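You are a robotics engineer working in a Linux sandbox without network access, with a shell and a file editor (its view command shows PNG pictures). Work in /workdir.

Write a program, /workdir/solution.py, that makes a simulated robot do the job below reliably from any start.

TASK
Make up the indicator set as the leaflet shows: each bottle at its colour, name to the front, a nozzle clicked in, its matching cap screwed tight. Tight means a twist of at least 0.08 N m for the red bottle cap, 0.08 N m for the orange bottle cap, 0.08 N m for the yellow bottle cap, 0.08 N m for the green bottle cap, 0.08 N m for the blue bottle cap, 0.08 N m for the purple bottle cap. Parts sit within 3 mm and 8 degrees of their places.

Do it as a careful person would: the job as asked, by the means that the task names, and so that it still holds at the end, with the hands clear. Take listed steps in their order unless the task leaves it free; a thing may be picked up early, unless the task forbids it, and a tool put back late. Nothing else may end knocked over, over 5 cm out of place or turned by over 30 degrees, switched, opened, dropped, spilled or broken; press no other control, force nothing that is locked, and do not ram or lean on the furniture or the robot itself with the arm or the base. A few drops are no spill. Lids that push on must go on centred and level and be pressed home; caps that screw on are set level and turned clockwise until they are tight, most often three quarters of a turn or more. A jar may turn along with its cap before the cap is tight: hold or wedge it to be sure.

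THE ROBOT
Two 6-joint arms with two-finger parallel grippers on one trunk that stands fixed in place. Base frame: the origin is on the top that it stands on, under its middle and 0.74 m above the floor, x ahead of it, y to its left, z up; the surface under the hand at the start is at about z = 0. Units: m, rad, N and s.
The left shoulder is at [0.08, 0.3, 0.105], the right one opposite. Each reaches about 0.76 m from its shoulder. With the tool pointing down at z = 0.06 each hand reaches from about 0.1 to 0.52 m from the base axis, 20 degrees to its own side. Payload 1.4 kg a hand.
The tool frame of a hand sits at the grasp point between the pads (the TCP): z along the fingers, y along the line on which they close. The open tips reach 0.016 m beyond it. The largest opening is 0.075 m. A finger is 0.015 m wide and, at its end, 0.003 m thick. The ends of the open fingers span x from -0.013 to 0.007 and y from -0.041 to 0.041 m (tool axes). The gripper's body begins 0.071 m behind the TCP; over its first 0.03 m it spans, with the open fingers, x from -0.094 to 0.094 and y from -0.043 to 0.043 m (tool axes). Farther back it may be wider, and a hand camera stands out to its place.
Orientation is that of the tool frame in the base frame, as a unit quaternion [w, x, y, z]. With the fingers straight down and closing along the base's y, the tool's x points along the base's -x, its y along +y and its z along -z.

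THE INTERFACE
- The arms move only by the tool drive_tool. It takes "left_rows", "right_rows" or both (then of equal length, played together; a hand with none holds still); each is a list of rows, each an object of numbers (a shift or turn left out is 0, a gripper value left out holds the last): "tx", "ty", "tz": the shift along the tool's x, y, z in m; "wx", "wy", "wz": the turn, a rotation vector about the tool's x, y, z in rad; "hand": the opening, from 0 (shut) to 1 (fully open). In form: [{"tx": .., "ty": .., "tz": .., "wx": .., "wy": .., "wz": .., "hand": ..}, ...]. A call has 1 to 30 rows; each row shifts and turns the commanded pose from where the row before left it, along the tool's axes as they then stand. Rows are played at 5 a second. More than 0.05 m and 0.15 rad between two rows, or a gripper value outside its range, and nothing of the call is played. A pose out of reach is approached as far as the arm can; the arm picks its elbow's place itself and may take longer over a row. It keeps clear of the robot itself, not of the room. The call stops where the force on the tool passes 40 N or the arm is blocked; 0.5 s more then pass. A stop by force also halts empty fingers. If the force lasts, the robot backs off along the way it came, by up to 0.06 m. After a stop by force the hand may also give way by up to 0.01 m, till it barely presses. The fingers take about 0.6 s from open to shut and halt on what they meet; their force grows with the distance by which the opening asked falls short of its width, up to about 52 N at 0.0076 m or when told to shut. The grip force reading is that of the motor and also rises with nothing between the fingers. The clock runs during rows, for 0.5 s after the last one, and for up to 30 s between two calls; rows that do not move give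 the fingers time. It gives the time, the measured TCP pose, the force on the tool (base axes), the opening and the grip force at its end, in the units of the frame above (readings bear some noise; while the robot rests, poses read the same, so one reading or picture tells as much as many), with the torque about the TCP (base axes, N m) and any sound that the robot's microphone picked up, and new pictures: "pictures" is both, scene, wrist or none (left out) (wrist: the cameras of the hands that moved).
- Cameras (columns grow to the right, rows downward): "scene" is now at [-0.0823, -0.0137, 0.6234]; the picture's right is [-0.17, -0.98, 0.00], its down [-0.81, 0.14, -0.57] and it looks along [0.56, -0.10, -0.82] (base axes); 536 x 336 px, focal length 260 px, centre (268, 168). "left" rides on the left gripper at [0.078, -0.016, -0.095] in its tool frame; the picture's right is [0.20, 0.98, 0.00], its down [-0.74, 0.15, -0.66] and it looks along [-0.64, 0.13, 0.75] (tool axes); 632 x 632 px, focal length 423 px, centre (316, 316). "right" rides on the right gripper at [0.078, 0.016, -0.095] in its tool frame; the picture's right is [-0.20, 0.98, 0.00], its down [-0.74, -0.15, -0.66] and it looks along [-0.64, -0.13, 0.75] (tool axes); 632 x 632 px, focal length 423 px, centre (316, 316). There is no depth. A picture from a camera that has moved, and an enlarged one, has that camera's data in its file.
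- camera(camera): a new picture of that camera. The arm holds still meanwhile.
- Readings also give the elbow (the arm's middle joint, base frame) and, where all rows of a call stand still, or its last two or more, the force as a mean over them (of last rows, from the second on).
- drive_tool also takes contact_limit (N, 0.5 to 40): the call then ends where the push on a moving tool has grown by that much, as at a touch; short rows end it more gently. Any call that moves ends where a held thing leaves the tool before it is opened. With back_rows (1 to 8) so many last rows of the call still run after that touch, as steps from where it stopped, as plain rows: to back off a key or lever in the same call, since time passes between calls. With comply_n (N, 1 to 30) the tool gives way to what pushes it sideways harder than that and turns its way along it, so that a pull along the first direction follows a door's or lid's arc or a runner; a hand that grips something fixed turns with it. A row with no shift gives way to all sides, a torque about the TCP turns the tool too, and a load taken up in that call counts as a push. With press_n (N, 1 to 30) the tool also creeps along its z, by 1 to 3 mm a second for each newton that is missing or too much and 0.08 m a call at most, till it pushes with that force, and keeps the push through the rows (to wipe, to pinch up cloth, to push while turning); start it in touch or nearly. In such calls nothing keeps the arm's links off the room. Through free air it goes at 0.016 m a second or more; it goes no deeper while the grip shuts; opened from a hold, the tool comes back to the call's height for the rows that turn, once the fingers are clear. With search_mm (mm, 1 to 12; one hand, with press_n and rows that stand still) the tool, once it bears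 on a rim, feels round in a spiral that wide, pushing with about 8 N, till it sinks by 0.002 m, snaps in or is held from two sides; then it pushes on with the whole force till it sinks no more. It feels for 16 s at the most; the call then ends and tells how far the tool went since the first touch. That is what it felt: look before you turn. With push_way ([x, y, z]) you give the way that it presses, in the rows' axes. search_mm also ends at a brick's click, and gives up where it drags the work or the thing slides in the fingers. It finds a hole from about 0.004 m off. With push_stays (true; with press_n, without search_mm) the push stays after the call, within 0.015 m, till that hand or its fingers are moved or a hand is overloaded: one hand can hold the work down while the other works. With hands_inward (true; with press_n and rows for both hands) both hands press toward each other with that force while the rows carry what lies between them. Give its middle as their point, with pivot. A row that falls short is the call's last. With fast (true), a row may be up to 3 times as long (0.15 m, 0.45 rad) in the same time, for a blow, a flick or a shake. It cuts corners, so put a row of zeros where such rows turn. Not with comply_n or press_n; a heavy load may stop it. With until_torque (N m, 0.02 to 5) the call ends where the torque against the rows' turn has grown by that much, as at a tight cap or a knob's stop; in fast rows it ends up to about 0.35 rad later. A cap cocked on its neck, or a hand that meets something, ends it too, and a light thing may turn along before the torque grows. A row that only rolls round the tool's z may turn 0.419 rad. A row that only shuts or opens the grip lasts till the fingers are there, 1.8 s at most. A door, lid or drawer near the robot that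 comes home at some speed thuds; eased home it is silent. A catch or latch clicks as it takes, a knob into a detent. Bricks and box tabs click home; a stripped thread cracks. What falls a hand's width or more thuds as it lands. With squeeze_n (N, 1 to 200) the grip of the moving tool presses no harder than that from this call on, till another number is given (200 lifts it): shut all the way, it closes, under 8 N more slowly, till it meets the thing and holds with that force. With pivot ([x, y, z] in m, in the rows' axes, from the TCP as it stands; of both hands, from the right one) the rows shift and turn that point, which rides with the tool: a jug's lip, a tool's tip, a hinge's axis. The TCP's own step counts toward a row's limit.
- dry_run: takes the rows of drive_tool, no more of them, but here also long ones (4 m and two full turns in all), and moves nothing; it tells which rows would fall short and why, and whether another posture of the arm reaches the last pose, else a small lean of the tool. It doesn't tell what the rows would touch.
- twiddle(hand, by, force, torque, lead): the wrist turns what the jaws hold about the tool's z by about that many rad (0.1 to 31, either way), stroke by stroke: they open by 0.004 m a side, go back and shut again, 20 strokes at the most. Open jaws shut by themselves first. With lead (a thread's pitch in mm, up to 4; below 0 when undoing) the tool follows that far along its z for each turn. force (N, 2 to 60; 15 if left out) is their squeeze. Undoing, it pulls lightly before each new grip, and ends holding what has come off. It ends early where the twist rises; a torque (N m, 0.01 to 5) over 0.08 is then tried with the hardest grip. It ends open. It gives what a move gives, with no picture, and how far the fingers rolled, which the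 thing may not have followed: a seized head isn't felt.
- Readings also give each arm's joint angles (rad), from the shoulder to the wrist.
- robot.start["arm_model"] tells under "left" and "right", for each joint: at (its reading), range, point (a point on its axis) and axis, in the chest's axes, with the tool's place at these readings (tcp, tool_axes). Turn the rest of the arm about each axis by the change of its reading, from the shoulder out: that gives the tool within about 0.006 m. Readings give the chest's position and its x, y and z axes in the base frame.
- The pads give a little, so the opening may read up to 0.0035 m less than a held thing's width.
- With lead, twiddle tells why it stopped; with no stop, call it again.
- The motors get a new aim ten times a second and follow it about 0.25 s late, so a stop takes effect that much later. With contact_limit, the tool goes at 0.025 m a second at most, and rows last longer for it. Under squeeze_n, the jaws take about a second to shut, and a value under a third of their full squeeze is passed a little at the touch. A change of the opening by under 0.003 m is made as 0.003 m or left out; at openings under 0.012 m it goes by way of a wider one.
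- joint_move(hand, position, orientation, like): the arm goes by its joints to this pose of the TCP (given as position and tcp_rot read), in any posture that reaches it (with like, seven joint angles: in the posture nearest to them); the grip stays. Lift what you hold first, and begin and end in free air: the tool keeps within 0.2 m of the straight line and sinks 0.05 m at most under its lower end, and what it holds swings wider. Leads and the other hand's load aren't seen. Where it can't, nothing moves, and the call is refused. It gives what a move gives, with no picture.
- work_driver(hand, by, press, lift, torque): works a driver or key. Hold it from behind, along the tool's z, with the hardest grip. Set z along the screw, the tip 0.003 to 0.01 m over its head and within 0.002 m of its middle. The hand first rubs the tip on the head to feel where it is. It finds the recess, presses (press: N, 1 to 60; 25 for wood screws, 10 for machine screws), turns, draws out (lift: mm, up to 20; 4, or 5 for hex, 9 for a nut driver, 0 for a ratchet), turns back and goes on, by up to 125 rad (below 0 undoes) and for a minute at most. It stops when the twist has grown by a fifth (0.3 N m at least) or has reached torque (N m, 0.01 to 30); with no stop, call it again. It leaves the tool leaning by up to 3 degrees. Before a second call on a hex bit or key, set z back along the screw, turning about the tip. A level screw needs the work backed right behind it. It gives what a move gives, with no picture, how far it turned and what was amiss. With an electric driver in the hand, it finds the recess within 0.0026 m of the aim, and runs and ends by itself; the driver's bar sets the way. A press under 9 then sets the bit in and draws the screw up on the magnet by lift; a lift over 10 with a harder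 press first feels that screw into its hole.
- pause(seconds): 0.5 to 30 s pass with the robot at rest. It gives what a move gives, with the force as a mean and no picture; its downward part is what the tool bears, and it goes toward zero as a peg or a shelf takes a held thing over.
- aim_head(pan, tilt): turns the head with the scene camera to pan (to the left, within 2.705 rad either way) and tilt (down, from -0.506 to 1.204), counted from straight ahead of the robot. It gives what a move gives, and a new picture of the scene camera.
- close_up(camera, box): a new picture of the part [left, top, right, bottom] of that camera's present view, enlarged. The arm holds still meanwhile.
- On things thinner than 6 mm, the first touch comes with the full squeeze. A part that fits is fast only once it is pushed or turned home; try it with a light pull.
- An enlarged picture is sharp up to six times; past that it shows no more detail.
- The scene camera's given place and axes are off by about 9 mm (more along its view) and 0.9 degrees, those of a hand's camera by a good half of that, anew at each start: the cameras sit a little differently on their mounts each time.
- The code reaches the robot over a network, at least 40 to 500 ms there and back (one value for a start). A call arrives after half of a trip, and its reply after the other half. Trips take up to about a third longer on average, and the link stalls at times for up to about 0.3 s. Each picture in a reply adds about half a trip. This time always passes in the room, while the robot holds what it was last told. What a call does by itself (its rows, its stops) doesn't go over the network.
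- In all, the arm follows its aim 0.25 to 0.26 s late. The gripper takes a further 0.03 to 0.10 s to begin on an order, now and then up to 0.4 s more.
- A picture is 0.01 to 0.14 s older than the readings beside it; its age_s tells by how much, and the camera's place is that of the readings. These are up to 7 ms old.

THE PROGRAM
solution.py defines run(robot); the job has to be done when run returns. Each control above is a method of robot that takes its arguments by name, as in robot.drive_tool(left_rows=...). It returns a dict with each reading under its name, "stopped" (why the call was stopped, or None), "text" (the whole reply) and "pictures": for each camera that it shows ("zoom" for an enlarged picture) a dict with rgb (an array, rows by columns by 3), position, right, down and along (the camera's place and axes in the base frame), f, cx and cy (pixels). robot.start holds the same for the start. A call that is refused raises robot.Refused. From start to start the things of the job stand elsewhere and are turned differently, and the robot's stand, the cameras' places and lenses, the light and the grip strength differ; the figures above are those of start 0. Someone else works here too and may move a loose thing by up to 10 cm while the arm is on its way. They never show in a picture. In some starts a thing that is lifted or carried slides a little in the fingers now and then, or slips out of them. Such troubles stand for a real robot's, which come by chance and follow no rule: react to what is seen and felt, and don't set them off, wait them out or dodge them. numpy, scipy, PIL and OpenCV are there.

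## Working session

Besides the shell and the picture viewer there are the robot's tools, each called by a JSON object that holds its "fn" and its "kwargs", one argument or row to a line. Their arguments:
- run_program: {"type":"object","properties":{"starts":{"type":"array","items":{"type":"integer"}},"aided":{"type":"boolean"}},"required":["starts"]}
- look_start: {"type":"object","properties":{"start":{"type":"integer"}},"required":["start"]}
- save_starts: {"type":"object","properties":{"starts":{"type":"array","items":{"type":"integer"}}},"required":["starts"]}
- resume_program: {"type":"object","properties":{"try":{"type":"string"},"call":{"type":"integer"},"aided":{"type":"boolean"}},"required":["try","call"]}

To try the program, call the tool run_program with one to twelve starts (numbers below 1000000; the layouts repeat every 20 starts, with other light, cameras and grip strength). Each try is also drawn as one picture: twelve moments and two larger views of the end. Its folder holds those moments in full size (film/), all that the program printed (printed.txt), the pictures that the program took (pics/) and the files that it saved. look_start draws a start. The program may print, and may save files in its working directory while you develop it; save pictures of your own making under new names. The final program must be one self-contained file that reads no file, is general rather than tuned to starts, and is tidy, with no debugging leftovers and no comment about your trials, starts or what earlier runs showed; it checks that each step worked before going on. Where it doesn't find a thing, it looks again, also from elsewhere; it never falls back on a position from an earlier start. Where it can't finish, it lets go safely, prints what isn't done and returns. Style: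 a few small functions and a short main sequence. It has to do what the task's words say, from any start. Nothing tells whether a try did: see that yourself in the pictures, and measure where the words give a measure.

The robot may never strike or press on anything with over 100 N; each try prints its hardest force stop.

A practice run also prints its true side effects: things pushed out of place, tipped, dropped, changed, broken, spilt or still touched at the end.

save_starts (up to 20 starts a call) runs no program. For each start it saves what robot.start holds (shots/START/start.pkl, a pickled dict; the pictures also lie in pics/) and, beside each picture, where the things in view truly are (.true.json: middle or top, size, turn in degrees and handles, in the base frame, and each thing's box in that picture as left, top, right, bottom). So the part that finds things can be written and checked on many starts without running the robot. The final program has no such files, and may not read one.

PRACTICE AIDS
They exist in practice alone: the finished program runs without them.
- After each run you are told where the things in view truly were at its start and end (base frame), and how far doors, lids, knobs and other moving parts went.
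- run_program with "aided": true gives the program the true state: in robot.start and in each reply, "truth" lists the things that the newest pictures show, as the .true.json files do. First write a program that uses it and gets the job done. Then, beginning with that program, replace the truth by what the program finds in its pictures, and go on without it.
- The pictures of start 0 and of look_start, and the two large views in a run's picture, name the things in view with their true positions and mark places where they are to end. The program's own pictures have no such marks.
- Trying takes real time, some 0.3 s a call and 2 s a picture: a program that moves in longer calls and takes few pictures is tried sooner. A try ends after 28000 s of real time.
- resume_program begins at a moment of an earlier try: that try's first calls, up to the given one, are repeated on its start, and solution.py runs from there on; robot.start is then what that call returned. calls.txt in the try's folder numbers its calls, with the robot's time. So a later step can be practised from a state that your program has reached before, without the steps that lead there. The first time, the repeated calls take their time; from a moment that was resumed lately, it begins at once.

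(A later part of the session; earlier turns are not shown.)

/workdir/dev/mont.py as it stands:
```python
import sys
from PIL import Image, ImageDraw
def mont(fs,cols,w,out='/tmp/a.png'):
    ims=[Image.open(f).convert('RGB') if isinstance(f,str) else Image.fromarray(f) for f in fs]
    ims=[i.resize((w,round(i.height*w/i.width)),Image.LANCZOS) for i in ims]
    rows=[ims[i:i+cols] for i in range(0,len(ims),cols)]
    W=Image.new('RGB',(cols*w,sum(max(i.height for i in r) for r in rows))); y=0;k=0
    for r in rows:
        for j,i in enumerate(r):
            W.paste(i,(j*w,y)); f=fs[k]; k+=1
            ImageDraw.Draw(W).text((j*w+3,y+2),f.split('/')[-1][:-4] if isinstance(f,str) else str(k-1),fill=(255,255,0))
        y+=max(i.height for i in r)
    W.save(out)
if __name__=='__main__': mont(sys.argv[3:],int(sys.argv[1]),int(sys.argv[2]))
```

```bash
cd /workdir && cat src/h_carry.py
```

```text
# ---------------------------------------------------------------- picking and carrying

# The point of the pads (tool frame) that meets a part, and the part's height there.
PAD = {"bottle": (-0.004, 0, 0.006), "nozzle": (0, 0, 0.013), "cap": (0, 0, 0.009)}
GRIP_HEIGHT = {"bottle": 0.043, "nozzle": 0.0128, "cap": 0.013}
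SQUEEZE = {"bottle": 25, "nozzle": 35, "cap": 30, "block": 15}
SPARE = 0.016  # how much wider than a part the fingers open
UP = shift(z=0.06)
SLANTS = np.unique(np.outer([-1, 1], [0, 10, 20, 30, 40, 50, 55, 60, 75, 90, 110, 135]))


def pinches(kind, most):
    """Tool poses with the pads at the origin, slanted by up to so many degrees about the line on which they close."""
    return turn(1, SLANTS[abs(SLANTS) <= most] * DEG) @ DOWN @ shift(*-np.array(PAD[kind]))


def grips(kind, most=135):
    """Tool poses in a part's frame."""
    sides = shift(z=GRIP_HEIGHT[kind]) @ turn(2, np.arange(4 if kind == "bottle" else 1) * np.pi / 2)
    return (sides[:, None] @ pinches(kind, most if kind == "cap" else min(most, 110))).reshape(-1, 4, 4)


def best_tools(arm, part, poses, choices, margin=0.0025):
    """For each pose of a part and each grip, the least effort and its tool pose; round parts may be spun."""
    spins = turn(2, np.arange(1 if part.kind == "bottle" else 24) * 15 * DEG)
    tools = poses[:, None, None] @ (spins @ choices[:, None])
    opening, obstacles = WIDTH[part.kind] + SPARE, arm.bench.obstacles(arm, part)
    costs = arm.effort(tools, opening, obstacles, margin)
    fine = np.isfinite(costs)
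    costs[fine] += 0.5 * arm.effort(UP @ tools[fine], opening, obstacles, 3 * margin)
    if is_sunk(poses[0]):  # a slanted wrist gives way under a push; a camera on the rack's near side sees the most
        slant = np.pi - lean(tools)
        costs += np.where(slant < 33 * DEG, 2 * slant ** 2, np.inf) + 0.2 * tools[..., :3, 0] @ arm.bench.rack.pose[:3, 0]
    best = costs.argmin(-1)[..., None]
    return np.take_along_axis(costs, best, -1)[..., 0], np.take_along_axis(tools, best[..., None, None], 2)[:, :, 0]


def free_spots(bench, part, goal, laid, count=16):
    """Poses on clear stretches of the table, on a part's way to its goal, in which it can be stood or laid."""
    points = np.array([(x, y, 0.01, MM) for x in np.arange(0.1, 0.47, 0.03) for y in np.arange(-0.45, 0.46, 0.03)])
    gaps = clearance(points[:, None], bench.obstacles(None, part), 0.09, table=False)
    detour = sum(np.linalg.norm(points[:, :2] - at(T)[:2], axis=1) for T in (part.pose, goal))
    cost, poses = np.where(gaps > 0.045, detour - 3 * gaps, np.inf), []
    turns = turn(2, np.arange(0, 360, 30) * DEG)
    attitudes = list(turns if part.kind == "bottle" else turns[:1])
    if laid:  # with the same face up
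        roll = np.round(heading(part.pose[2] * [-1, 1, 0, 0]) / (np.pi / 2)) * np.pi / 2
        attitudes += list(turns @ lying(part.kind, 0, 0, 0) @ turn(2, roll))
    if laid and part.kind != "bottle":
        attitudes += list(shift(z=0.002) @ turns @ turn(1, 15 * DEG))
    for _ in range(count):
        if np.isfinite(cost.min()):
            x, y = points[cost.argmin(), :2]
            cost[np.linalg.norm(points[:, :2] - [x, y], axis=1) < 0.055] = np.inf
            poses += list(shift(x, y) @ attitudes)
    return np.array(poses)


def at_rest(T):
    """How parts that are let go at T come to rest: one with a lean rocks back onto its foot."""
    return np.where(standing(T)[..., None, None], shift(T[..., 0, 3], T[..., 1, 3]) @ turn(2, heading(T[..., 0])), T)


@dataclass
class Plan:
    cost: float
    arm: Arm
    tool: np.ndarray  # where to grip
    spot: np.ndarray = None  # where to put the part down for another grip, if it cannot go straight to its goal


def plan_carry(bench, part, goal, detours=True):
    """The first leg of the easiest way to get a part to its goal."""
    def offers(poses):
        """Costs and tool poses, by arm, pose and grip."""
        return map(np.array, zip(*(best_tools(arm, part, poses, grips(part.kind)) for arm in bench.arms)))

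    (start, tools), (end, _) = offers(part.pose[None]), offers(goal[None])
    onward, spots = end, []
    if detours and (start + end).min() > 3:
        spots = free_spots(bench, part, goal, not standing(part.pose))
        (stops, _), index = offers(spots), np.arange(len(spots))
        restarts = stops[:, np.where(standing(spots), np.maximum.accumulate(index * (lean(spots) < DEG)), index)]
        for _ in range(3):
            remaining = (restarts + onward.min(1, keepdims=True)).min((0, 2))
            onward = np.concatenate([end, stops + 1 + remaining[:, None]], 1)
    total = start + onward
    side, spot, grip = np.unravel_index(total.argmin(), total.shape)
    return Plan(total.min(), bench.arms[side], tools[side, 0, grip], spots[spot - 1] if spot else None)


def holds(arm, kind):
    return -0.004 < arm.opening - WIDTH[kind] < 0.003


def aim(bench, arm, part, tool, opening):
    """Go above a loose part and look at it afresh. Gives the tool pose that grips it as it now lies."""
    grip = inv(part.pose) @ tool
    arm.travel(arm.joints_for(UP @ tool), opening)
    if part not in bench.observe(arm.look()):
        part.lose()
        raise Failure(f"the {part} is not where it was")
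    change, tool = untwist(inv(tool) @ part.pose @ grip), part.pose @ grip
    if np.linalg.norm(change[:3]) > 0.015 or np.linalg.norm(change[3:]) > 20 * DEG \
            or np.isinf(arm.effort(tool[None], opening, bench.obstacles(arm, part), 0)[0]):
        raise Failure(f"the {part} lies otherwise than it seemed")
    return tool


def fingertips(arm, tool):
    """The height of the fingers' lowest corner, with the tool at this pose."""
    return apply(tool, np.vstack([piece.corners for piece in finger_pieces(arm.opening)]))[:, 2].min()


def feel_table(arm, part, tool):
    """Touch the table with the fingers open round a part. That tells the hand's true height, and so how far off the
    part was when the camera saw it from above. Gives the tool pose that grips it."""
    sight = part.middle() - at(arm.tool @ arm.mount)
    if not arm.slide(shift(z=-0.035) @ tool, 0.025, contact_limit=4)["stopped"]:
        return tool
    error = fingertips(arm, arm.tool)
    if abs(error) > 0.012:
        raise Failure(f"the fingers have met something on their way to the {part}")
    arm.correction = shift(z=-error) @ arm.correction
    change = shift(*(sight[:2] * error / sight[2]))
    part.pose = change @ part.pose
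    return change @ tool


def close_in(arm, part, tool):
    """Go down from above until the open fingers are round a part, and shut them. Gives the tool pose aimed at."""
    arm.settle(UP @ tool, 0.003)
    if part.kind == "nozzle" and not standing(part.pose):  # the fingertips have to get well under its middle
        tool = shift(z=min(part.middle()[2] - 0.0065 - fingertips(arm, tool), 0)) @ tool
    height, obstacles = fingertips(arm, tool), arm.bench.obstacles(arm, part)
    if height < 0.012 and arm.gaps(arm.joints_for(shift(z=-height) @ tool)[None], arm.opening, obstacles)[0] > 0:
        tool = feel_table(arm, part, tool)
    elif arm.slide(tool, 0.025, contact_limit=8)["stopped"] and arm.tool[2, 3] > tool[2, 3] + 0.005:
        raise Failure(f"the fingers have met something on their way to the {part}")
    arm.settle(tool, 0.001)
    if apart(arm.tool, tool) > (0.004 if part.kind == "nozzle" else 0.008):
        raise Failure(f"the fingers cannot get to the {part}")
    arm.rest(opening=0, squeeze_n=SQUEEZE[part.kind])
    return tool


def release(arm):
    """Open the fingers and draw them straight up."""
    arm.load = None
    arm.rest(opening=arm.opening + SPARE)
    arm.slide(UP @ arm.tool, 0.08)


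def pick(bench, arm, part, tool):
    """Grip a loose part and lift it."""
    tool = close_in(arm, part, aim(bench, arm, part, tool, WIDTH[part.kind] + SPARE))
    if not holds(arm, part.kind):
        part.lose()
        raise Failure(f"the grip on the {part} has missed")
    arm.load, arm.hold = part, shift(*at(inv(tool) @ arm.tool) * -np.array([1, 0, 1])) @ inv(tool) @ part.pose
    arm.slide(UP @ tool, 0.06)


def ways_out(bench, part, count=8):
    """Shifts over the table after which a part is easier to grip, each with its half way, and their costs."""
    bearing, length = np.reshape(np.meshgrid(np.arange(0, 360, 15) * DEG, [0.03, 0.06, 0.09]), (2, -1))
    ways = np.array([shift(k * length * np.cos(bearing), k * length * np.sin(bearing), MM) for k in (0.2, 0.6, 1)])
    balls = balls_at(np.concatenate([np.eye(4)[None], *ways]) @ part.pose, np.array(PART_BALLS[part.kind]) * MM)
    gaps = clearance(balls, bench.obstacles(None, part), 0.06, table=False)
    now, gaps = gaps[0], gaps[1:].reshape(3, -1)
    efforts = [best_tools(arm, part, ways[-1] @ part.pose, grips(part.kind))[0].min(1) for arm in bench.arms]
    costs = np.minimum(np.min(efforts, 0), 5) - 30 * gaps[-1] + 5 * length + 300 * np.maximum(now - gaps, 0).max(0)
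    best = np.argsort(costs)[:count]
    return ways[1:, best], costs[best]


def draw_clear(bench, part):
    """Pinch a part that lies too near to something else, any way round, and draw it into the open."""
    corners, bearings, offers = np.vstack(part.bodies()), np.arange(0, 360, 15) * DEG, []
    ways, worth = ways_out(bench, part)
    heights = np.array([0, max(corners[:, 2].max() - 0.007 - part.middle()[2], 0)])
    for arm, frame in itertools.product(bench.arms, shift(*part.middle()) @ turn(2, bearings)):
        across = apply(inv(frame), corners)[:, 1]
        opening, obstacles = np.ptp(across) + SPARE / 2, bench.obstacles(arm, part)
        pads = frame @ shift(0, across.min() + np.ptp(across) / 2, heights)
        tools = (pads[:, None] @ pinches(part.kind, 50)).reshape(-1, 4, 4)
        costs = arm.effort(np.array([tools, UP @ tools]), opening, obstacles, MM).sum(0) + 2 * worth[:, None]
        if np.isfinite(costs.min()):
            costs += arm.effort(ways[:, :, None] @ tools, opening, obstacles, MM).mean(0)
        way, tool = np.unravel_index(costs.argmin(), costs.shape)
        offers.append((costs.min() if opening < OPEN else np.inf, arm, tools[tool], opening, ways[-1, way]))
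    cost, arm, tool, opening, way = min(offers, key=lambda offer: offer[0])
    if np.isinf(cost):
        raise NoWay(f"the {part} cannot be gripped where it is")
    close_in(arm, part, aim(bench, arm, part, tool, opening))
    arm.slide(way @ arm.tool, 0.025, contact_limit=8)
    release(arm)
    part.pose = way @ part.pose
    part.lose()


def way_for_block(bench, part, riders):
    """The shift of the block that gives most room to a part right beside it; None if there is no call for one."""
    block, points = bench.block, box(np.linspace(-20, 20, 5), np.linspace(-135, 135, 28), [8])
    bearing, length = np.reshape(np.meshgrid(np.arange(0, 360, 15) * DEG, [0.02, 0.037]), (2, -1))
    ways = np.c_[length * np.cos(bearing), length * np.sin(bearing), 0 * length] - bench.block_shift
    balls = balls_at(shift(*np.multiply.outer(ways, np.linspace(0, 1, 4)).swapaxes(0, 1)) @ block.pose,
                     np.insert(points, 3, 0, axis=1))
    others = [(kind, pose) for kind, pose in bench.obstacles(None, part) if all(pose is not t.pose for t in riders)]
    room = clearance(balls, [(part.kind, part.pose)], 0.05, table=False)
    rest = clearance(balls, others, 0.02, table=False)
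    gain = room[:, -1] - room[:, 0] - 3 * sum(gaps[:, 0] - gaps.min(1) for gaps in (room, rest))
    if room[0, 0] < 0.015 and gain.max() > 0.008:
        return shift(*ways[gain.argmax()])


def slide_block(bench, part):
    """Slide the block a little along the table if it is in the way of a part. Whether it has been tried."""
    block = bench.block
    riders = [thing for thing in bench.loose() if thing.pose is not None and BLOCK_TOP in bench.tops(thing.middle())]
    if block.pose is None or part in riders or np.vstack(part.bodies())[:, 2].min() > 0.004:
        return False
    way = way_for_block(bench, part, riders)
    if way is None:
        return False
    tools = (block.pose @ shift(0, np.arange(-2, 3) * HOLE_PITCH, 0.02))[:, None] @ turn(2, np.array([-90, 90]) * DEG)
    tools = (tools.reshape(-1, 1, 4, 4) @ turn(1, np.array([-20, 0, 20]) * DEG) @ DOWN).reshape(-1, 4, 4)
    costs = np.array([arm.effort(np.array([UP @ tools, tools, way @ tools]), 0.06, bench.obstacles(arm, block), MM)
                      for arm in bench.arms]).sum(1) + 3 * apart(tools, block.pose)
    side, best = np.unravel_index(costs.argmin(), costs.shape)
    if np.isinf(costs.min()):
        return False
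    arm = bench.arms[side]
    arm.travel(arm.joints_for(UP @ tools[best]), 0.06)
    arm.look()
    close_in(arm, block, tools[best])
    before = arm.tool
    if abs(arm.opening - 0.039) < 0.004:
        arm.slide(way @ before, 0.025, contact_limit=10)
    moved = (at(arm.tool) - at(before)) * [1, 1, 0]
    release(arm)
    bench.block_shift += moved
    for thing in riders:
        thing.pose, thing.sharpness = shift(*moved) @ thing.pose, 0
    bench.observe(arm.look())
    return True


def measure_hold(arm, view):
    """Find how the part sits in the fingers; it may have slid or swung."""
    part, tool = arm.load, arm.tool
    pieces = shape("nozzle", "shaded") if part.kind == "nozzle" else part.pieces()
    pads = tool @ shift(*PAD[part.kind])
    best = Fit(None, -1, 0)
    for slides, swings in [([0], [0]), (np.arange(-9, 13, 3), np.arange(-24, 25, 6))]:
        poses = [shift(z=-slide * MM) @ pads @ turn(1, swing * DEG) @ inv(pads) @ part.pose
                 for slide in slides for swing in swings]
        T, _ = search(pieces, poses, view, 0, 0.002)
        found = fit(pieces, T, [view], spread_in(pads, T, [1.5, 0.5, 2.5], [1, 4, 1]), 3 * MM)
        if found.score > best.score + 0.15:
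            best = found
        if best.score > 0.75:
            break
    if best.score > 0.6:
        part.pose, arm.hold = best.pose, inv(tool) @ best.pose


def bring(arm, goal):
    """Carry the part to above its goal. Gives the view from there, and the goal, spun to suit the arm."""
    part = arm.load
    for _ in range(3):
        hold = arm.hold
        costs, tools = best_tools(arm, part, goal[None], inv(hold)[None], MM)
        if np.isinf(costs[0, 0]):
            raise NoWay(f"the {part} cannot be taken to its place as it is held")
        arm.travel(arm.joints_for(UP @ tools[0, 0]))
        view = arm.look()
        if part.kind != "nozzle" or lean(hold) > 145 * DEG:  # held askew, its outline tells too little
            measure_hold(arm, view)
        if lean(inv(hold) @ arm.hold) < 6 * DEG:
            break
    return view, tools[0, 0] @ hold


def lower(arm, goal, height, tolerance):
    """Line the held part up this high over its goal, and lower it until it touches."""
    T = goal @ inv(arm.hold)
    arm.settle(shift(z=arm.tool[2, 3] - T[2, 3]) @ T, 0.003)
    if not arm.slide(shift(z=height + MM) @ T, 0.025, contact_limit=5)["stopped"]:
        arm.settle(shift(z=height) @ T, tolerance)
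        arm.slide(shift(z=-0.006) @ T, 0.015, contact_limit=5)


def put_down(bench, arm, spot, slack=0.008):
    part = arm.load
    view, spot = bring(arm, spot)
    bench.observe(view)
    lower(arm, spot, 0.008, 0.003)
    if part.pose[2, 3] > spot[2, 3] + slack:
        raise Failure(f"the {part} cannot be got down to the table")
    release(arm)
    part.pose, part.sharpness = at_rest(shift(*(at(part.pose) - at(spot)) * [1, 1, 0]) @ spot), 0


def back_off(arm, outward):
    """Raise a hand over the bottles, and move it this far away from its own shoulder."""
    if arm.shut and not arm.load:
        arm.rest(opening=arm.opening + SPARE)
    if arm.tool[2, 3] < CRUISE + 0.04 or outward:
        away = outward * unit((at(arm.tool) - at(arm_base(arm.side)))[:2])
        arm.slide(shift(*away, max(CRUISE + 0.05 - arm.tool[2, 3], 0)) @ arm.tool, 0.06)


def set_aside(bench, arm, tilt):
    """Put the held part down on the nearest clear spot, tilted by this much more if it must be."""
    part = arm.load
    spots = shift(z=abs(tilt) * 0.02) @ free_spots(bench, part, part.pose, True, 30) @ turn(1, tilt)
    costs, _ = best_tools(arm, part, spots, inv(arm.hold)[None])
    put_down(bench, arm, spots[(costs[:, 0] + 4 * apart(spots, arm.tool) + 2 * lean(spots)).argmin()], 0.02)


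def recover(bench):
    """After a step that has failed: get the hands clear, and put down what they hold."""
    for arm in bench.arms:
        for outward, tilt in ((0, 0), (0.02, 0), (0.02, 0.3), (0.04, -0.3), (0.02, 0.6), (0.02, -0.6)):
            with suppress(Failure):
                back_off(arm, outward)
                if arm.load:
                    set_aside(bench, arm, tilt)
                break
        if arm.load:
            raise Failure(f"the {arm.load} cannot be put down")


def read_name(bench, bottle):
    """Look round a bottle until it is known which face bears its name."""
    for _ in range(5):
        if bottle.pose is None or bottle.faces[0] > 0.3 or (bottle.faces[1:] < -0.3).all():
            return
        normals = -(bottle.pose @ turn(2, np.flatnonzero(bottle.faces > -0.3) * np.pi / 2))[:, :3, 0]
        bench.observe(look_at(bench, bottle.middle(), lambda eyes: 3 * ramp(eyes @ normals.T, 0.2, 0.45).sum(1)))


def fetch(bench, part, goal):
    """Get a part into a hand that can take it to its goal, by way of the table if need be. Gives that arm."""
    for _ in range(7):
        survey(bench)
        if part.kind == "bottle":
            read_name(bench, part)
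        if part.pose is None:
            raise Failure(f"the {part} is not to be found")
        if slide_block(bench, part):
            continue
        plan = plan_carry(bench, part, goal)
        if np.isinf(plan.cost):
            draw_clear(bench, part)
            continue
        pick(bench, plan.arm, part, plan.tool)
        if plan.spot is None:
            return plan.arm
        put_down(bench, plan.arm, plan.spot)
    raise Failure(f"the {part} cannot be got to its place")
```

```bash
cd /workdir && cat src/i_steps.py src/z_main.py dev/hooks.py dev/t_det.py
```

```text
# ---------------------------------------------------------------- the leaflet's steps

# How far above its final place a part meets the rim that it has to enter, and below what height it is surely in.
ENTRY = {"bottle": RACK_TOP - SOCKET_FLOOR, "nozzle": STEM, "cap": 0.012}
INSIDE = {"bottle": 0.005, "nozzle": -STEM, "cap": 0.0095}
SEATING_FORCE = {"bottle": 8, "nozzle": 25, "cap": 5}
TWIST, TURN_STEP = 0.2, 7.5 * DEG  # N m on a cap, well over what makes it tight; its turn from row to row


def rise_of(bench, part, view):
    """How far above its place the view shows a part: infinite if it is askew or not there, None if hidden."""
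    view, pieces = bench.view_of(part, part.pose, view), part.pieces(True)
    T, _ = search(pieces, shift(z=np.arange(0, 11, 2) * MM) @ part.pose, view, 0, 2 * MM)
    found = fit(pieces, T, [view], spread([0.8, 0.8, 3], [3, 3, 3]), 3 * MM)
    if found.shown > 0.4:
        return (at(found.pose) - at(part.pose))[2] if found.score > 0.45 and lean(found.pose) < 8 * DEG else np.inf


def feel_in(bench, arm, goal, reach):
    """Lower the held part to its place, feeling this far (mm) round for the way in. Whether it has gone in."""
    part, clicks = arm.load, bench.clicks
    lower(arm, goal, ENTRY[part.kind] + 0.005, 0.0009)
    touched = part.pose[2, 3] - goal[2, 3]
    if bench.clicks == clicks and touched > INSIDE[part.kind]:
        found = arm.rest(2, search_mm=reach, **arm.pressing(SEATING_FORCE[part.kind]))["stopped"]
        if part.kind == "nozzle" and not found:  # it may be in the neck all the same, with the bottle swaying along
            arm.rest(15, **arm.pressing(SEATING_FORCE["nozzle"]))
    return bench.clicks > clicks or -0.008 < part.pose[2, 3] - goal[2, 3] < max(INSIDE[part.kind], touched - 0.003)


def set_in(bench, part, goal):
    """Fetch a part and set it into or onto its place. Gives the arm that has done it."""
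    arm = fetch(bench, part, goal)
    for reach in (4, 7, 7):
        _, goal = bring(arm, goal)
        if not holds(arm, part.kind):
            raise Failure(f"the {part} has slid in the fingers")
        if feel_in(bench, arm, goal, reach):
            release(arm)
            part.pose, part.placed = goal, True
            return arm
        arm.slide(UP @ goal @ inv(arm.hold), 0.04)
    raise Failure(f"the {part} does not go into its place")


def take_hold(arm, part, tool):
    """Grip a part at its place in the set."""
    arm.travel(arm.joints_for(UP @ tool), WIDTH[part.kind] + SPARE)
    arm.look()
    close_in(arm, part, tool)
    if not holds(arm, part.kind):
        part.lose()
        raise Failure(f"the {part} is not in its place")


def rack_bottle(bench, i):
    bottle = bench.bottles[i]
    arm = set_in(bench, bottle, bench.place("bottle", i))
    bottle.done = (rise_of(bench, bottle, arm.look()) or 0) < 0.006
    if not bottle.done:
        bottle.lose()
        raise Failure(f"the {bottle} does not stand in its socket")


def share_out_nozzles(bench):
    """Give each open bottle a nozzle, so that as many as can be go straight from their places."""
    def cost(nozzle, goal):
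        if nozzle.pose is None:
            return 20
        return min(plan_carry(bench, nozzle, goal, False).cost, 6) - 9 * (apart(nozzle.pose, goal) < 0.015)

    wanted = [i for i, nozzle in enumerate(bench.nozzles) if not nozzle.placed]
    loose = [bench.nozzles[i] for i in wanted]
    costs = [[cost(nozzle, bench.place("nozzle", i)) - 0.1 * i * nozzle.tries for nozzle in loose] for i in wanted]
    for i, k in zip(wanted, linear_sum_assignment(costs)[1]):
        bench.nozzles[i] = loose[k]


def press_home(bench, nozzle):
    """Push on a nozzle that is in its neck but has not clicked, with a higher grip. Whether it is home."""
    offers = [(arm, *best_tools(arm, nozzle, nozzle.pose[None], grips("nozzle", 20))) for arm in bench.arms]
    arm, costs, tools = min(offers, key=lambda offer: offer[1].min())
    if np.isinf(costs.min()):
        raise NoWay("there is no room to push the nozzle home")
    take_hold(arm, nozzle, shift(z=0.004) @ tools[0, costs.argmin()])
    clicks = bench.clicks
    arm.rest(2, search_mm=3, **arm.pressing(30))
    release(arm)
    return bench.clicks > clicks or (rise_of(bench, nozzle, arm.look()) or np.inf) < 0.003


def fit_nozzle(bench, i):
    goal, clicks = bench.place("nozzle", i), bench.clicks
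    if not bench.nozzles[i].placed:
        survey(bench)
        share_out_nozzles(bench)
    nozzle = bench.nozzles[i]
    if nozzle.pose is None or apart(nozzle.pose, goal) > 0.015:
        set_in(bench, nozzle, goal)
    nozzle.pose, nozzle.placed = goal, True
    nozzle.done = bench.clicks > clicks or press_home(bench, nozzle)
    if not nozzle.done:
        nozzle.lose()
        raise Failure("the nozzle has not clicked in")


def longest_stroke(bench, cap, way):
    """The arm that can turn a cap the farthest in one grip (way 1 is clockwise), and that stroke's tool poses."""
    offers, opening = [], WIDTH["cap"] + SPARE
    for arm, grip in itertools.product(bench.arms, grips("cap", 20)):
        tools = shift(z=2 * MM) @ cap.pose @ turn(2, -way * np.arange(96) * TURN_STEP) @ grip
        costs = arm.effort(tools, opening, bench.obstacles(arm, cap), 0.003)
        costs[joint_room(arm.joints_for(tools)) < 0.1] = np.inf
        for start in np.flatnonzero(np.isfinite(arm.effort(UP @ tools[:48], opening, bench.obstacles(arm, cap), 0.008))):
            run = list(itertools.takewhile(np.isfinite, costs[start:start + 31]))
            if len(run) > 5:
                gain = len(run) - 6 * np.mean(run) - 3 * apart(arm.tool, cap.pose)
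                offers.append((gain, arm, tools[start:start + len(run)]))
    if not offers:
        raise NoWay(f"there is no room to turn the {cap}")
    return max(offers, key=lambda offer: offer[0])[1:]


def stroke(arm, tools):
    """Turn the gripped cap along the tool poses until it resists. Gives the pose reached, and whether it resists."""
    level = shift(z=arm.tool[2, 3] - tools[0, 2, 3])
    reply = arm.drive([arm.reading_for(level @ T) for T in tools[1:]], until_torque=TWIST, **arm.pressing(3))
    reached = np.linalg.norm(tools[:, :3, :3] - arm.tool[:3, :3], axis=(1, 2)).argmin()
    return reached, "torque" in (reply["stopped"] or "")


def turn_cap(bench, cap, angle):
    """Turn a cap clockwise, stroke by stroke, by the angle or until it also resists a fresh grip.
    Gives whether it has resisted, and the view of it afterwards."""
    arm, tools = longest_stroke(bench, cap, np.sign(angle))
    take_hold(arm, cap, tools[0])
    left, resisted = abs(angle), False
    while True:
        reached, resists = stroke(arm, tools)
        left -= max(reached, 4) * TURN_STEP
        cap.turned += np.sign(angle) * reached * TURN_STEP
        arm.rest(opening=WIDTH["cap"] + SPARE)
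        arm.drive([arm.reading_for(T) for T in tools[reached::-1][:30]])
        tight = resisted and resists and reached <= 3
        if tight or left < 0:
            arm.slide(UP @ tools[0], 0.08)
            return tight, arm.look()
        resisted = resists
        arm.settle(tools[0], 0.001)
        arm.rest(opening=0, squeeze_n=SQUEEZE["cap"])


def screw_cap(bench, i):
    cap = bench.caps[i]
    if not cap.placed:
        set_in(bench, cap, bench.place("cap", i))
        cap.turned = 0
    tight, view = turn_cap(bench, cap, 8 * np.pi)
    cap.done = tight and (cap.turned > 3 * np.pi or (rise_of(bench, cap, view) or np.inf) < 0.002)
    if not cap.done and cap.tries % 2:  # it is cocked: undo it, to set it on afresh
        turn_cap(bench, cap, -min(cap.turned, 4 * np.pi) - np.pi / 2)
        cap.lose()
    if not cap.done:
        raise Failure(f"the {cap} has not screwed down")


def check_bottles(bench):
    """Look the rack over from the head. A bottle that is missing, or faces the wrong way, is to be done again."""
    view = zoom_on(bench, apply(bench.rack.pose, box([-50, 30], [-190, 190], [0, 120])))
    rack = bench.rack.pose
    found = fit(bench.rack.pieces(), rack, [bench.view_of(bench.rack, rack, view)], spread_in(view.pose, rack, 3, 0.3))
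    view.pose = rack @ inv(found.pose) @ view.pose
    for bottle, nozzle in zip(bench.bottles, bench.nozzles):
        if not bottle.done or nozzle.placed:
            continue
        if rise_of(bench, bottle, view) == np.inf and not wears(view, bottle.pose, bottle.colour):
            bottle.lose()
        elif read_faces(bench.view_of(bottle, bottle.pose, view), bottle.pose)[0] < -0.5:
            bottle.placed = bottle.done = False
            bottle.weigh_faces([-3, 0, 0, 0])


def work_through(bench, step, parts, bases):
    """Do a step at each colour whose base is ready, trying again where it fails."""
    for part in parts:
        part.searched = False
    for _ in range(5):
        wanted = [i for i in range(6) if bases[i].done and not parts[i].done]
        for i in wanted:
            try:
                step(bench, i)
            except Failure as failure:
                print(f"Trouble at {COLOURS[i]}: {failure}.")
                parts[i].tries += 1
                for arm in bench.arms:
                    arm.shunned += [arm.q] * bool(arm.tool[2, 3] < 0.17)
                recover(bench)
        if wanted and not all(nozzle.placed for nozzle in bench.nozzles):
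            with suppress(Failure):
                check_bottles(bench)


def finish(bench):
    """Let go of what is still held, get the hands clear and tell what is not done."""
    for arm in bench.arms:
        with suppress(Failure):
            if arm.load:
                arm.slide(shift(z=-arm.load.pose[2, 3]) @ arm.tool, 0.025, contact_limit=4)
                release(arm)
        with suppress(Failure):
            arm.park()
    undone = [f"{colour} {part.kind}" for parts in (bench.bottles, bench.nozzles, bench.caps)
              for colour, part in zip(COLOURS, parts) if not part.done]
    print("Not done: " + ", ".join(undone) + "." if undone else "The indicator set is made up.")


def run(robot):
    bench = Bench(robot)
    try:
        get_ready(bench)
        for _ in range(2):
            work_through(bench, rack_bottle, bench.bottles, [bench.rack] * 6)
            work_through(bench, fit_nozzle, bench.nozzles, bench.bottles)
            work_through(bench, screw_cap, bench.caps, bench.nozzles)
    except Failure as failure:
        print(f"Cannot go on: {failure}.")
    finish(bench)


# ================= development hooks (not in the final program)
import pickle as _pk, time as _tm, traceback as _tb, functools as _ft, re as _re, os as _os
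np.set_printoptions(precision=4, suppress=True, linewidth=200)
_S = dict(n=0, clock=0, replies=[], f=None, t0=_tm.time(), depth=0, bench=None)
def L(*a):
    if _S['f'] is None: _S['f'] = open(_os.environ.get('LOGTO', 'log.txt'), 'w')
    print(f"[{_S['n']:4d} {_S['clock']:6.1f} {_tm.time()-_S['t0']:5.0f}]", ' ' * _S['depth'], *a, file=_S['f'], flush=True)
def P(T):
    if T is None: return None
    return f"({T[0,3]*1e3:.1f},{T[1,3]*1e3:.1f},{T[2,3]*1e3:.1f} h{heading(T[:3,0 if lean(T)<0.8 or lean(T)>1.9 else 2])/DEG:.0f} l{lean(T)/DEG:.1f})"
def D(A, B):
    "B relative to A, world axes"
    return f"[{' '.join(f'{v:.1f}' for v in (at(B)-at(A))*1e3)} | {' '.join(f'{v:.1f}' for v in untwist(B@inv(A))[3:]/DEG)}]"
_call = Bench.call
def _logged_call(self, control, **a):
    _S['bench'] = self; _S['n'] += 1
    r = _call(self, control, **a)
    _S['clock'] = r.get('clock', _S['clock'])
    _S['replies'].append((_S['n'], control, {k: v for k, v in a.items() if 'rows' not in k}, {**r, 'pictures': {c: {k: v for k, v in p.items() if k != 'rgb'} for c, p in r.get('pictures', {}).items()}}))
    side = next((s for s in SIDE if s + '_rows' in a or a.get('hand') == s), None)
    opts = {k: v for k, v in a.items() if 'rows' not in k and k != 'push_way'}
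    if side and (opts.keys() - {'pictures'} or r['stopped'] or 'sound' in r['text']):
        arm = self.arms[side == 'right']
        L('call', control, side, opts, 'tool', P(arm.tool), 'w%.1f' % (arm.opening * 1e3), 'F', r[side + '_ft_force'], 'g', r[side + '_grip_force'], 'stop:', (r['stopped'] or '')[:75],
          {k: v for k, v in r.items() if not k.startswith(('left', 'right', 'chest', 'head', 'stopped')) and k not in ('text', 'pictures', 'truth', 'clock', 'stopped')})
    return r
Bench.call = _logged_call
def _wrap(owner, name, before=None, after=None, nest=False):
    g = globals(); f = getattr(owner, name) if owner else g.get(name)
    if f is None: return
    @_ft.wraps(f)
    def w(*a, **k):
        b = before(*a, **k) if before else None
        _S['depth'] += nest
        try: r = f(*a, **k)
        except Failure as e:
            if nest: L('FAIL', name, e)
            raise
        finally: _S['depth'] -= nest
        if after: after(r, b, *a, **k)
        return r
    if owner: setattr(owner, name, w)
    else: g[name] = w
_wrap(Arm, 'calibrate', lambda s, T, c: s.tool, lambda r, b, s, T, c: L('calib', s.side, len(s.sightings), 'jump', D(b, T), 'resid', D(inv(s.correction) @ T, T), 'sd', (np.sqrt(np.diag(c)) / [MM, MM, MM, DEG, DEG, DEG]).round(2)))
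_wrap(Arm, 'settle', lambda s, T, t: (_S['n'], s.tool), lambda r, b, s, T, t: L('settle', _S['n'] - b[0], D(T, b[1]), '->', D(T, s.tool)))
_wrap(Arm, 'travel', lambda s, q, o=None: (_S['n'], _tm.process_time()), lambda r, b, s, q, o=None: L('travel', s.side, _S['n'] - b[0], (q / DEG).round(), D(forward(s.side, q), s.reading), 'cpu %.1f' % (_tm.process_time() - b[1])))
_wrap(Bench, 'observe', lambda s, v: ({t: t.pose for t in s.loose()}, _tm.process_time()), lambda r, b, s, v: L('observe', 'cpu %.1f' % (_tm.process_time() - b[1]), '; '.join(f"{t} {'NEW ' + P(t.pose) if b[0][t] is None else '%.1f' % (apart(b[0][t], t.pose) * 1e3)}" for t in r), 'LOST', [str(t) for t in b[0] if t.pose is None and b[0][t] is not None]))
_wrap(None, 'plan_carry', lambda *a, **k: _tm.process_time(), lambda r, b, bench, part, goal, detours=True: detours and L('plan', part, P(part.pose), part.faces.round(1), r.arm.side, 'cost %.2f' % r.cost, P(r.tool), 'spot', P(r.spot), 'cpu %.1f' % (_tm.process_time() - b)))
_wrap(None, 'measure_hold', lambda arm, v: arm.load.pose, lambda r, b, arm, v: L('hold', (untwist(inv(arm.tool) @ arm.load.pose @ inv(b) @ arm.tool) / [MM, MM, MM, DEG, DEG, DEG]).round(1), 'foot', D(b, arm.load.pose), 'score %.2f shown %.2f' % (_S['fit'].score, _S['fit'].shown)))
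_wrap(None, 'fit_mount', None, lambda r, b, side, *a: L('mount', side, D(nominal_mount(side), r.pose), round(r.score, 2)))
for _n in ('get_ready', 'rack_bottle', 'fit_nozzle', 'screw_cap', 'pick', 'put_down', 'survey', 'bring', 'release', 'lower', 'read_name', 'draw_clear', 'recover', 'check_bottles', 'press_home', 'feel_in', 'take_hold', 'set_in'):
    _wrap(None, _n, (lambda n: lambda *a, **k: L(n, *[str(x) for x in a if isinstance(x, (int, Thing))]) if n not in ('survey', 'read_name') else None)(_n), None, True)
_wrap(None, 'stroke', None, lambda r, b, arm, tools: L('stroke', len(tools), r, D(tools[r[0]], arm.tool)))
_fit = fit
def fit(*a, **k):
    _S['fit'] = r = _fit(*a, **k); return r
_wrap(None, 'rise_of', None, lambda r, b, bench, part, v: L('rise', part, r and round(r * 1e3, 1), D(part.pose, _S['fit'].pose), 'score %.2f shown %.2f' % (_S['fit'].score, _S['fit'].shown)))
_S['views'] = []
def _keep(view, bench, arm):
    things = [bench.rack, bench.leaflet, bench.block] + bench.parts
    _S['views'].append(dict(n=_S['n'], cam=arm.side if arm else 'zoom' if _S['n'] else 'scene', pose=view.pose, f=view.f, centre=view.centre, open=np.packbits(view.open > 0.5), shape=view.open.shape,
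                            tool=arm and arm.tool, opening=arm and arm.opening, load=arm and arm.load and things.index(arm.load), things=[dict(t.__dict__) for t in things]))
_wrap(Arm, 'look', None, lambda v, b, s, *a, **k: _keep(v, s.bench, s))
_wrap(Bench, 'head_view', None, lambda v, b, s, p: _keep(v, s, None))
def snapshot(bench, name):
    if _os.environ.get('LOGTO'): return
    things = [bench.rack, bench.leaflet, bench.block] + bench.bottles + bench.caps + bench.nozzles
    _pk.dump(dict(things=[t.__dict__ for t in things], head=bench.head_correction, scene=bench.overview, n=_S['n'],
                  arms=[{**{k: v for k, v in a.__dict__.items() if k != 'bench'}, 'load': a.load and things.index(a.load)} for a in bench.arms]), open(f'snap_{name}.pkl', 'wb'))
    L('SNAP', name)
def restore(robot, path):
    s = _pk.load(open(path, 'rb')); robot.start.setdefault('pictures', {})['scene'] = s['scene']; bench = Bench(robot)
    things = [bench.rack, bench.leaflet, bench.block] + bench.parts
    for t, d in zip(things, s['things']): t.__dict__.update(d)
    for a, d in zip(bench.arms, s['arms']):
        a.__dict__.update(d); a.load = a.load and things[a.load]; a.take_readings(robot.start)
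    bench.head_correction = s['head']; _S['n'] = s['n']
    return bench
for _n in ('get_ready', 'rack_bottle', 'fit_nozzle', 'screw_cap'):
    _wrap(None, _n, None, (lambda n: lambda r, b, bench, *a: snapshot(bench, f"{n}{''.join(str(x) for x in a if isinstance(x, int))}"))(_n))
_run = run
def run(robot):
    _S['start'] = {**robot.start, 'pictures': {c: {k: v for k, v in p.items() if k != 'rgb'} for c, p in robot.start.get('pictures', {}).items()}}
    try: globals().get('experiment', _run)(robot)
    except Exception: L(_tb.format_exc()); print(_tb.format_exc()[-200:])
    finally:
        _pk.dump((_S['start'], _S['replies']), open('replies.pkl', 'wb')); _pk.dump(_S['views'], open('views.pkl', 'wb')); L('END')
        print('calls', _S['n'], 'clock', _S['clock'], 'real', round(_tm.time() - _S['t0']), 'cpu', round(_tm.process_time()))
def restore_view(robot, run, n):
    import glob
    d = '/workdir/runs/' + run
    snaps = [(_pk.load(open(f, 'rb'))['n'], f) for f in glob.glob(d + '/snap_*.pkl')]
    bench = restore(robot, max(s for s in snaps if s[0] <= n)[1])
    rec = next(r for r in _pk.load(open(d + '/views.pkl', 'rb')) if r['n'] == n)
    for t, dd in zip([bench.rack, bench.leaflet, bench.block] + bench.parts, rec['things']): t.__dict__.update(dd)
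    arm = bench.arms[rec['cam'] == 'right']; arm.correction = np.eye(4); arm.correction = rec['tool'] @ inv(arm.tool)
    if rec['load']: arm.load = bench.things[rec['load']]; arm.hold = inv(arm.tool) @ arm.load.pose; arm.shut = True
    _S['n'] = n
    return bench, arm
_wrap(None, 'way_for_block', None, lambda r, b, bench, part, riders: r is not None and L('block way', part, P(r), P(bench.block.pose)))
"""t_det.py RUN 'colour kind' n... : lose the thing, detect it in each view"""
import sys; sys.path.insert(0,'/workdir/dev')
from lib import *
V=load_views(sys.argv[1]+'/'); ims=[]
ns=[n for a in sys.argv[3:] for n in ([int(a)] if '-' not in a else [k for k in V if int(a.split('-')[0])<=k<=int(a.split('-')[1])])]
for n in ns:
    v=V[n]; b=bench_at(v)
    t=[t for t in b.parts if str(t)==sys.argv[2] and not t.placed]; t=next((x for x in t if x.pose is None),t[0])
    t.lose(); t.last_seen=np.zeros(3); t0=time.time()
    ok=b.detect(t,v)
    print(n,v.rec['cam'],ok, ok and ((t.middle()*1e3).round(),'lean %.0f'%(lean(t.pose)/DEG),'h %.0f'%(heading(t.pose[:3,2])/DEG)),'%.1fs'%(time.time()-t0))
    if ok: ims.append(show_fit(v,t.pieces(),t.pose,200,1.8,str(n)))
if ims: mont(ims[:30],6,200)
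```

```bash
cd /workdir && ls runs | tail -20 && cat dev/lib.py && cat dev/near.py && python3 dev/near.py 028_start13 146 340 431 76 20 12
```

```text
018_start25
019_start21
020_start25
021_start25
022_start21
023_start24
023_start27
024_start27
025_start22
025_start30
025_start36
025_start39
026_start42
026_start44
026_start50
026_start59
027_start12
027_start9
028_start13
028_start6
import glob,pickle,json,sys,time
for _f in sorted(glob.glob('/workdir/src/[a-y]_*.py')): exec(compile(open(_f).read(),_f,'exec'))
from PIL import Image
sys.path.insert(0,'/workdir/dev')
from mont import mont
np.set_printoptions(precision=4,suppress=True,linewidth=200)
def draw(view,items,crop=None,size=300,tracer=None):
    """items: list of (pieces,T)"""
    pts=[view.project(apply(T,(tracer or outline)(p,T,view).points)) for p,T in items]
    im=(255*(view.rgb/255.)**0.7).astype('u1'); im[(view.open<0.5)&(np.indices(view.open.shape).sum(0)%6==0)]=[0,120,255]
    if crop:
        a=np.vstack(pts[:1]); c=(a.min(0)+a.max(0))/2; h=np.ptp(a,axis=0).max()*0.5*crop; k=size/(2*h)
        im=cv2.warpAffine(im,np.array([[k,0,size/2-k*c[0]],[0,k,size/2-k*c[1]]]),(size,size),flags=cv2.INTER_CUBIC); pts=[(p-c)*k+size/2 for p in pts]
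    for p in pts:
        for u in np.clip(p,-999,9999): cv2.circle(im,tuple((u*16).astype(int)),14,(0,255,255),-1,cv2.LINE_AA,4)
    return im
def truth(s):
    th={}
    for f in glob.glob(f'/workdir/shots/{s}/pics/*.true.json'):
        for t in json.load(open(f))['things']: th[(t['name'],tuple(t['centre']))]=t
    return list(th.values())
def load_views(run):
    d=glob.glob(f'/workdir/runs/{run}*')[0] if run[-1]!='/' else '/workdir/runs/'+run[:-1]; out={}; fs=pic_files(d)
    for r in pickle.load(open(d+'/views.pkl','rb')):
        f=fs.get((r['n'],r['cam']),'')
        if not os.path.exists(f): continue
        v=View(dict(rgb=np.array(Image.open(f).convert('RGB')),f=r['f'],cx=r['centre'][0]+.5,cy=r['centre'][1]+.5),r['pose'])
        v.open=np.unpackbits(r['open'])[:v.open.size].reshape(r['shape']).astype('f4'); v.rec=r; out[r['n']]=v
    return out
def bench_at(v):
    b=Bench.__new__(Bench); ts=[Thing(**{k:copy.copy(x) for k,x in t.items() if k in Thing.__dataclass_fields__}) for t in v.rec['things']]
    b.rack,b.leaflet,b.block=ts[:3]; b.parts=ts[3:]; b.bottles,b.caps,b.nozzles=ts[3:9],ts[9:15],ts[15:]; b.arms=[]; b.things=ts
    return b
import os
def pic_files(d):
    st,rs=pickle.load(open(d+'/replies.pkl','rb')); fs=sorted(glob.glob(d+'/pics/*.png'),key=lambda f:int(f.split('/')[-1].split('_')[0])); out={}
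    for n,_,_,r in [(0,0,0,st)]+rs:
        for c in r['pictures']:
            f=next((f for f in fs if f.endswith(f'_{c}.png') and (n==0)==('/000_' in f)),None)
            if f: fs.remove(f); out[n,c]=f
    return out
def show_fit(view,pieces,T,size=260,crop=1.35,text=''):
    line=outline(pieces,T,view); uv=view.project(apply(T,line.points)); e,ok,hid=find_edges(view,line,T,2.0)
    miss=abs(((uv-e)*line.normals).sum(1))
    c=(uv.min(0)+uv.max(0))/2; h=np.ptp(uv,axis=0).max()*0.5*crop; k=size/(2*h)
    im=(255*(view.rgb/255.)**0.8).astype('u1'); im=cv2.warpAffine(im,np.array([[k,0,size/2-k*c[0]],[0,k,size/2-k*c[1]]]),(size,size),flags=cv2.INTER_CUBIC)
    for u,o,hd,m in zip((uv-c)*k+size/2,ok,hid,miss): cv2.circle(im,tuple((u*16).astype(int)),20,(0,100,255) if hd else (0,255,0) if o and m<1.5 else (255,0,255),-1,cv2.LINE_AA,4)
    cv2.putText(im,text,(2,size-5),0,0.45,(0,0,0),3); cv2.putText(im,text,(2,size-5),0,0.45,(255,255,255),1)
    return im
def layout_run(n): return glob.glob(f'/workdir/runs/01[567]_start{n}')[0]
def layout(n):
    th = {(t['name'], tuple(t['centre'])): t for t in truth(n)}
    st, rs = pickle.load(open(layout_run(n) + '/replies.pkl', 'rb'))
    for r in [st] + [r[3] for r in rs]:
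        for t in r.get('truth', []):
            if not any(k[0] == t['name'] and np.linalg.norm(np.subtract(k[1], t['centre'])) < 0.01 for k in th): th[t['name'], tuple(t['centre'])] = t
    return list(th.values())
"""near.py RUN from to x y z [max]: crops round a point from the views that show it best"""
import sys; sys.path.insert(0,'/workdir/dev')
from lib import *
V=load_views(sys.argv[1]+'/'); a,b=int(sys.argv[2]),int(sys.argv[3]); p=np.array(list(map(float,sys.argv[4:7])))*MM; c=[]
for n,v in V.items():
    if a<=n<=b and sample(v.open,v.project(p[None]))[0]>0.99: c.append((-v.pixels_per_m(shift(*p)),n))
ims=[]
for _,n in sorted(sorted(c)[:int(sys.argv[7]) if len(sys.argv)>7 else 6],key=lambda x:x[1]):
    v=V[n]; bb=bench_at(v); u=v.project(p); h=0.065*v.pixels_per_m(shift(*p)); k=150/h
    im=cv2.warpAffine((255*(v.rgb/255.)**0.8).astype('u1'),np.array([[k,0,150-k*u[0]],[0,k,150-k*u[1]]]),(300,300),flags=cv2.INTER_CUBIC)
    for t in bb.things:
        if t.pose is not None and t is not bb.leaflet and not t.placed and t.kind!='rack':
            for q in np.clip((v.project(apply(t.pose,outline(t.pieces(),t.pose,v).points))-u)*k+150,-999,999): cv2.circle(im,tuple((q*16).astype(int)),14,(0,255,255),-1,cv2.LINE_AA,4)
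    cv2.putText(im,str(n),(5,290),0,0.7,(255,255,0),2); ims.append(im)
mont(ims,4,300)
```

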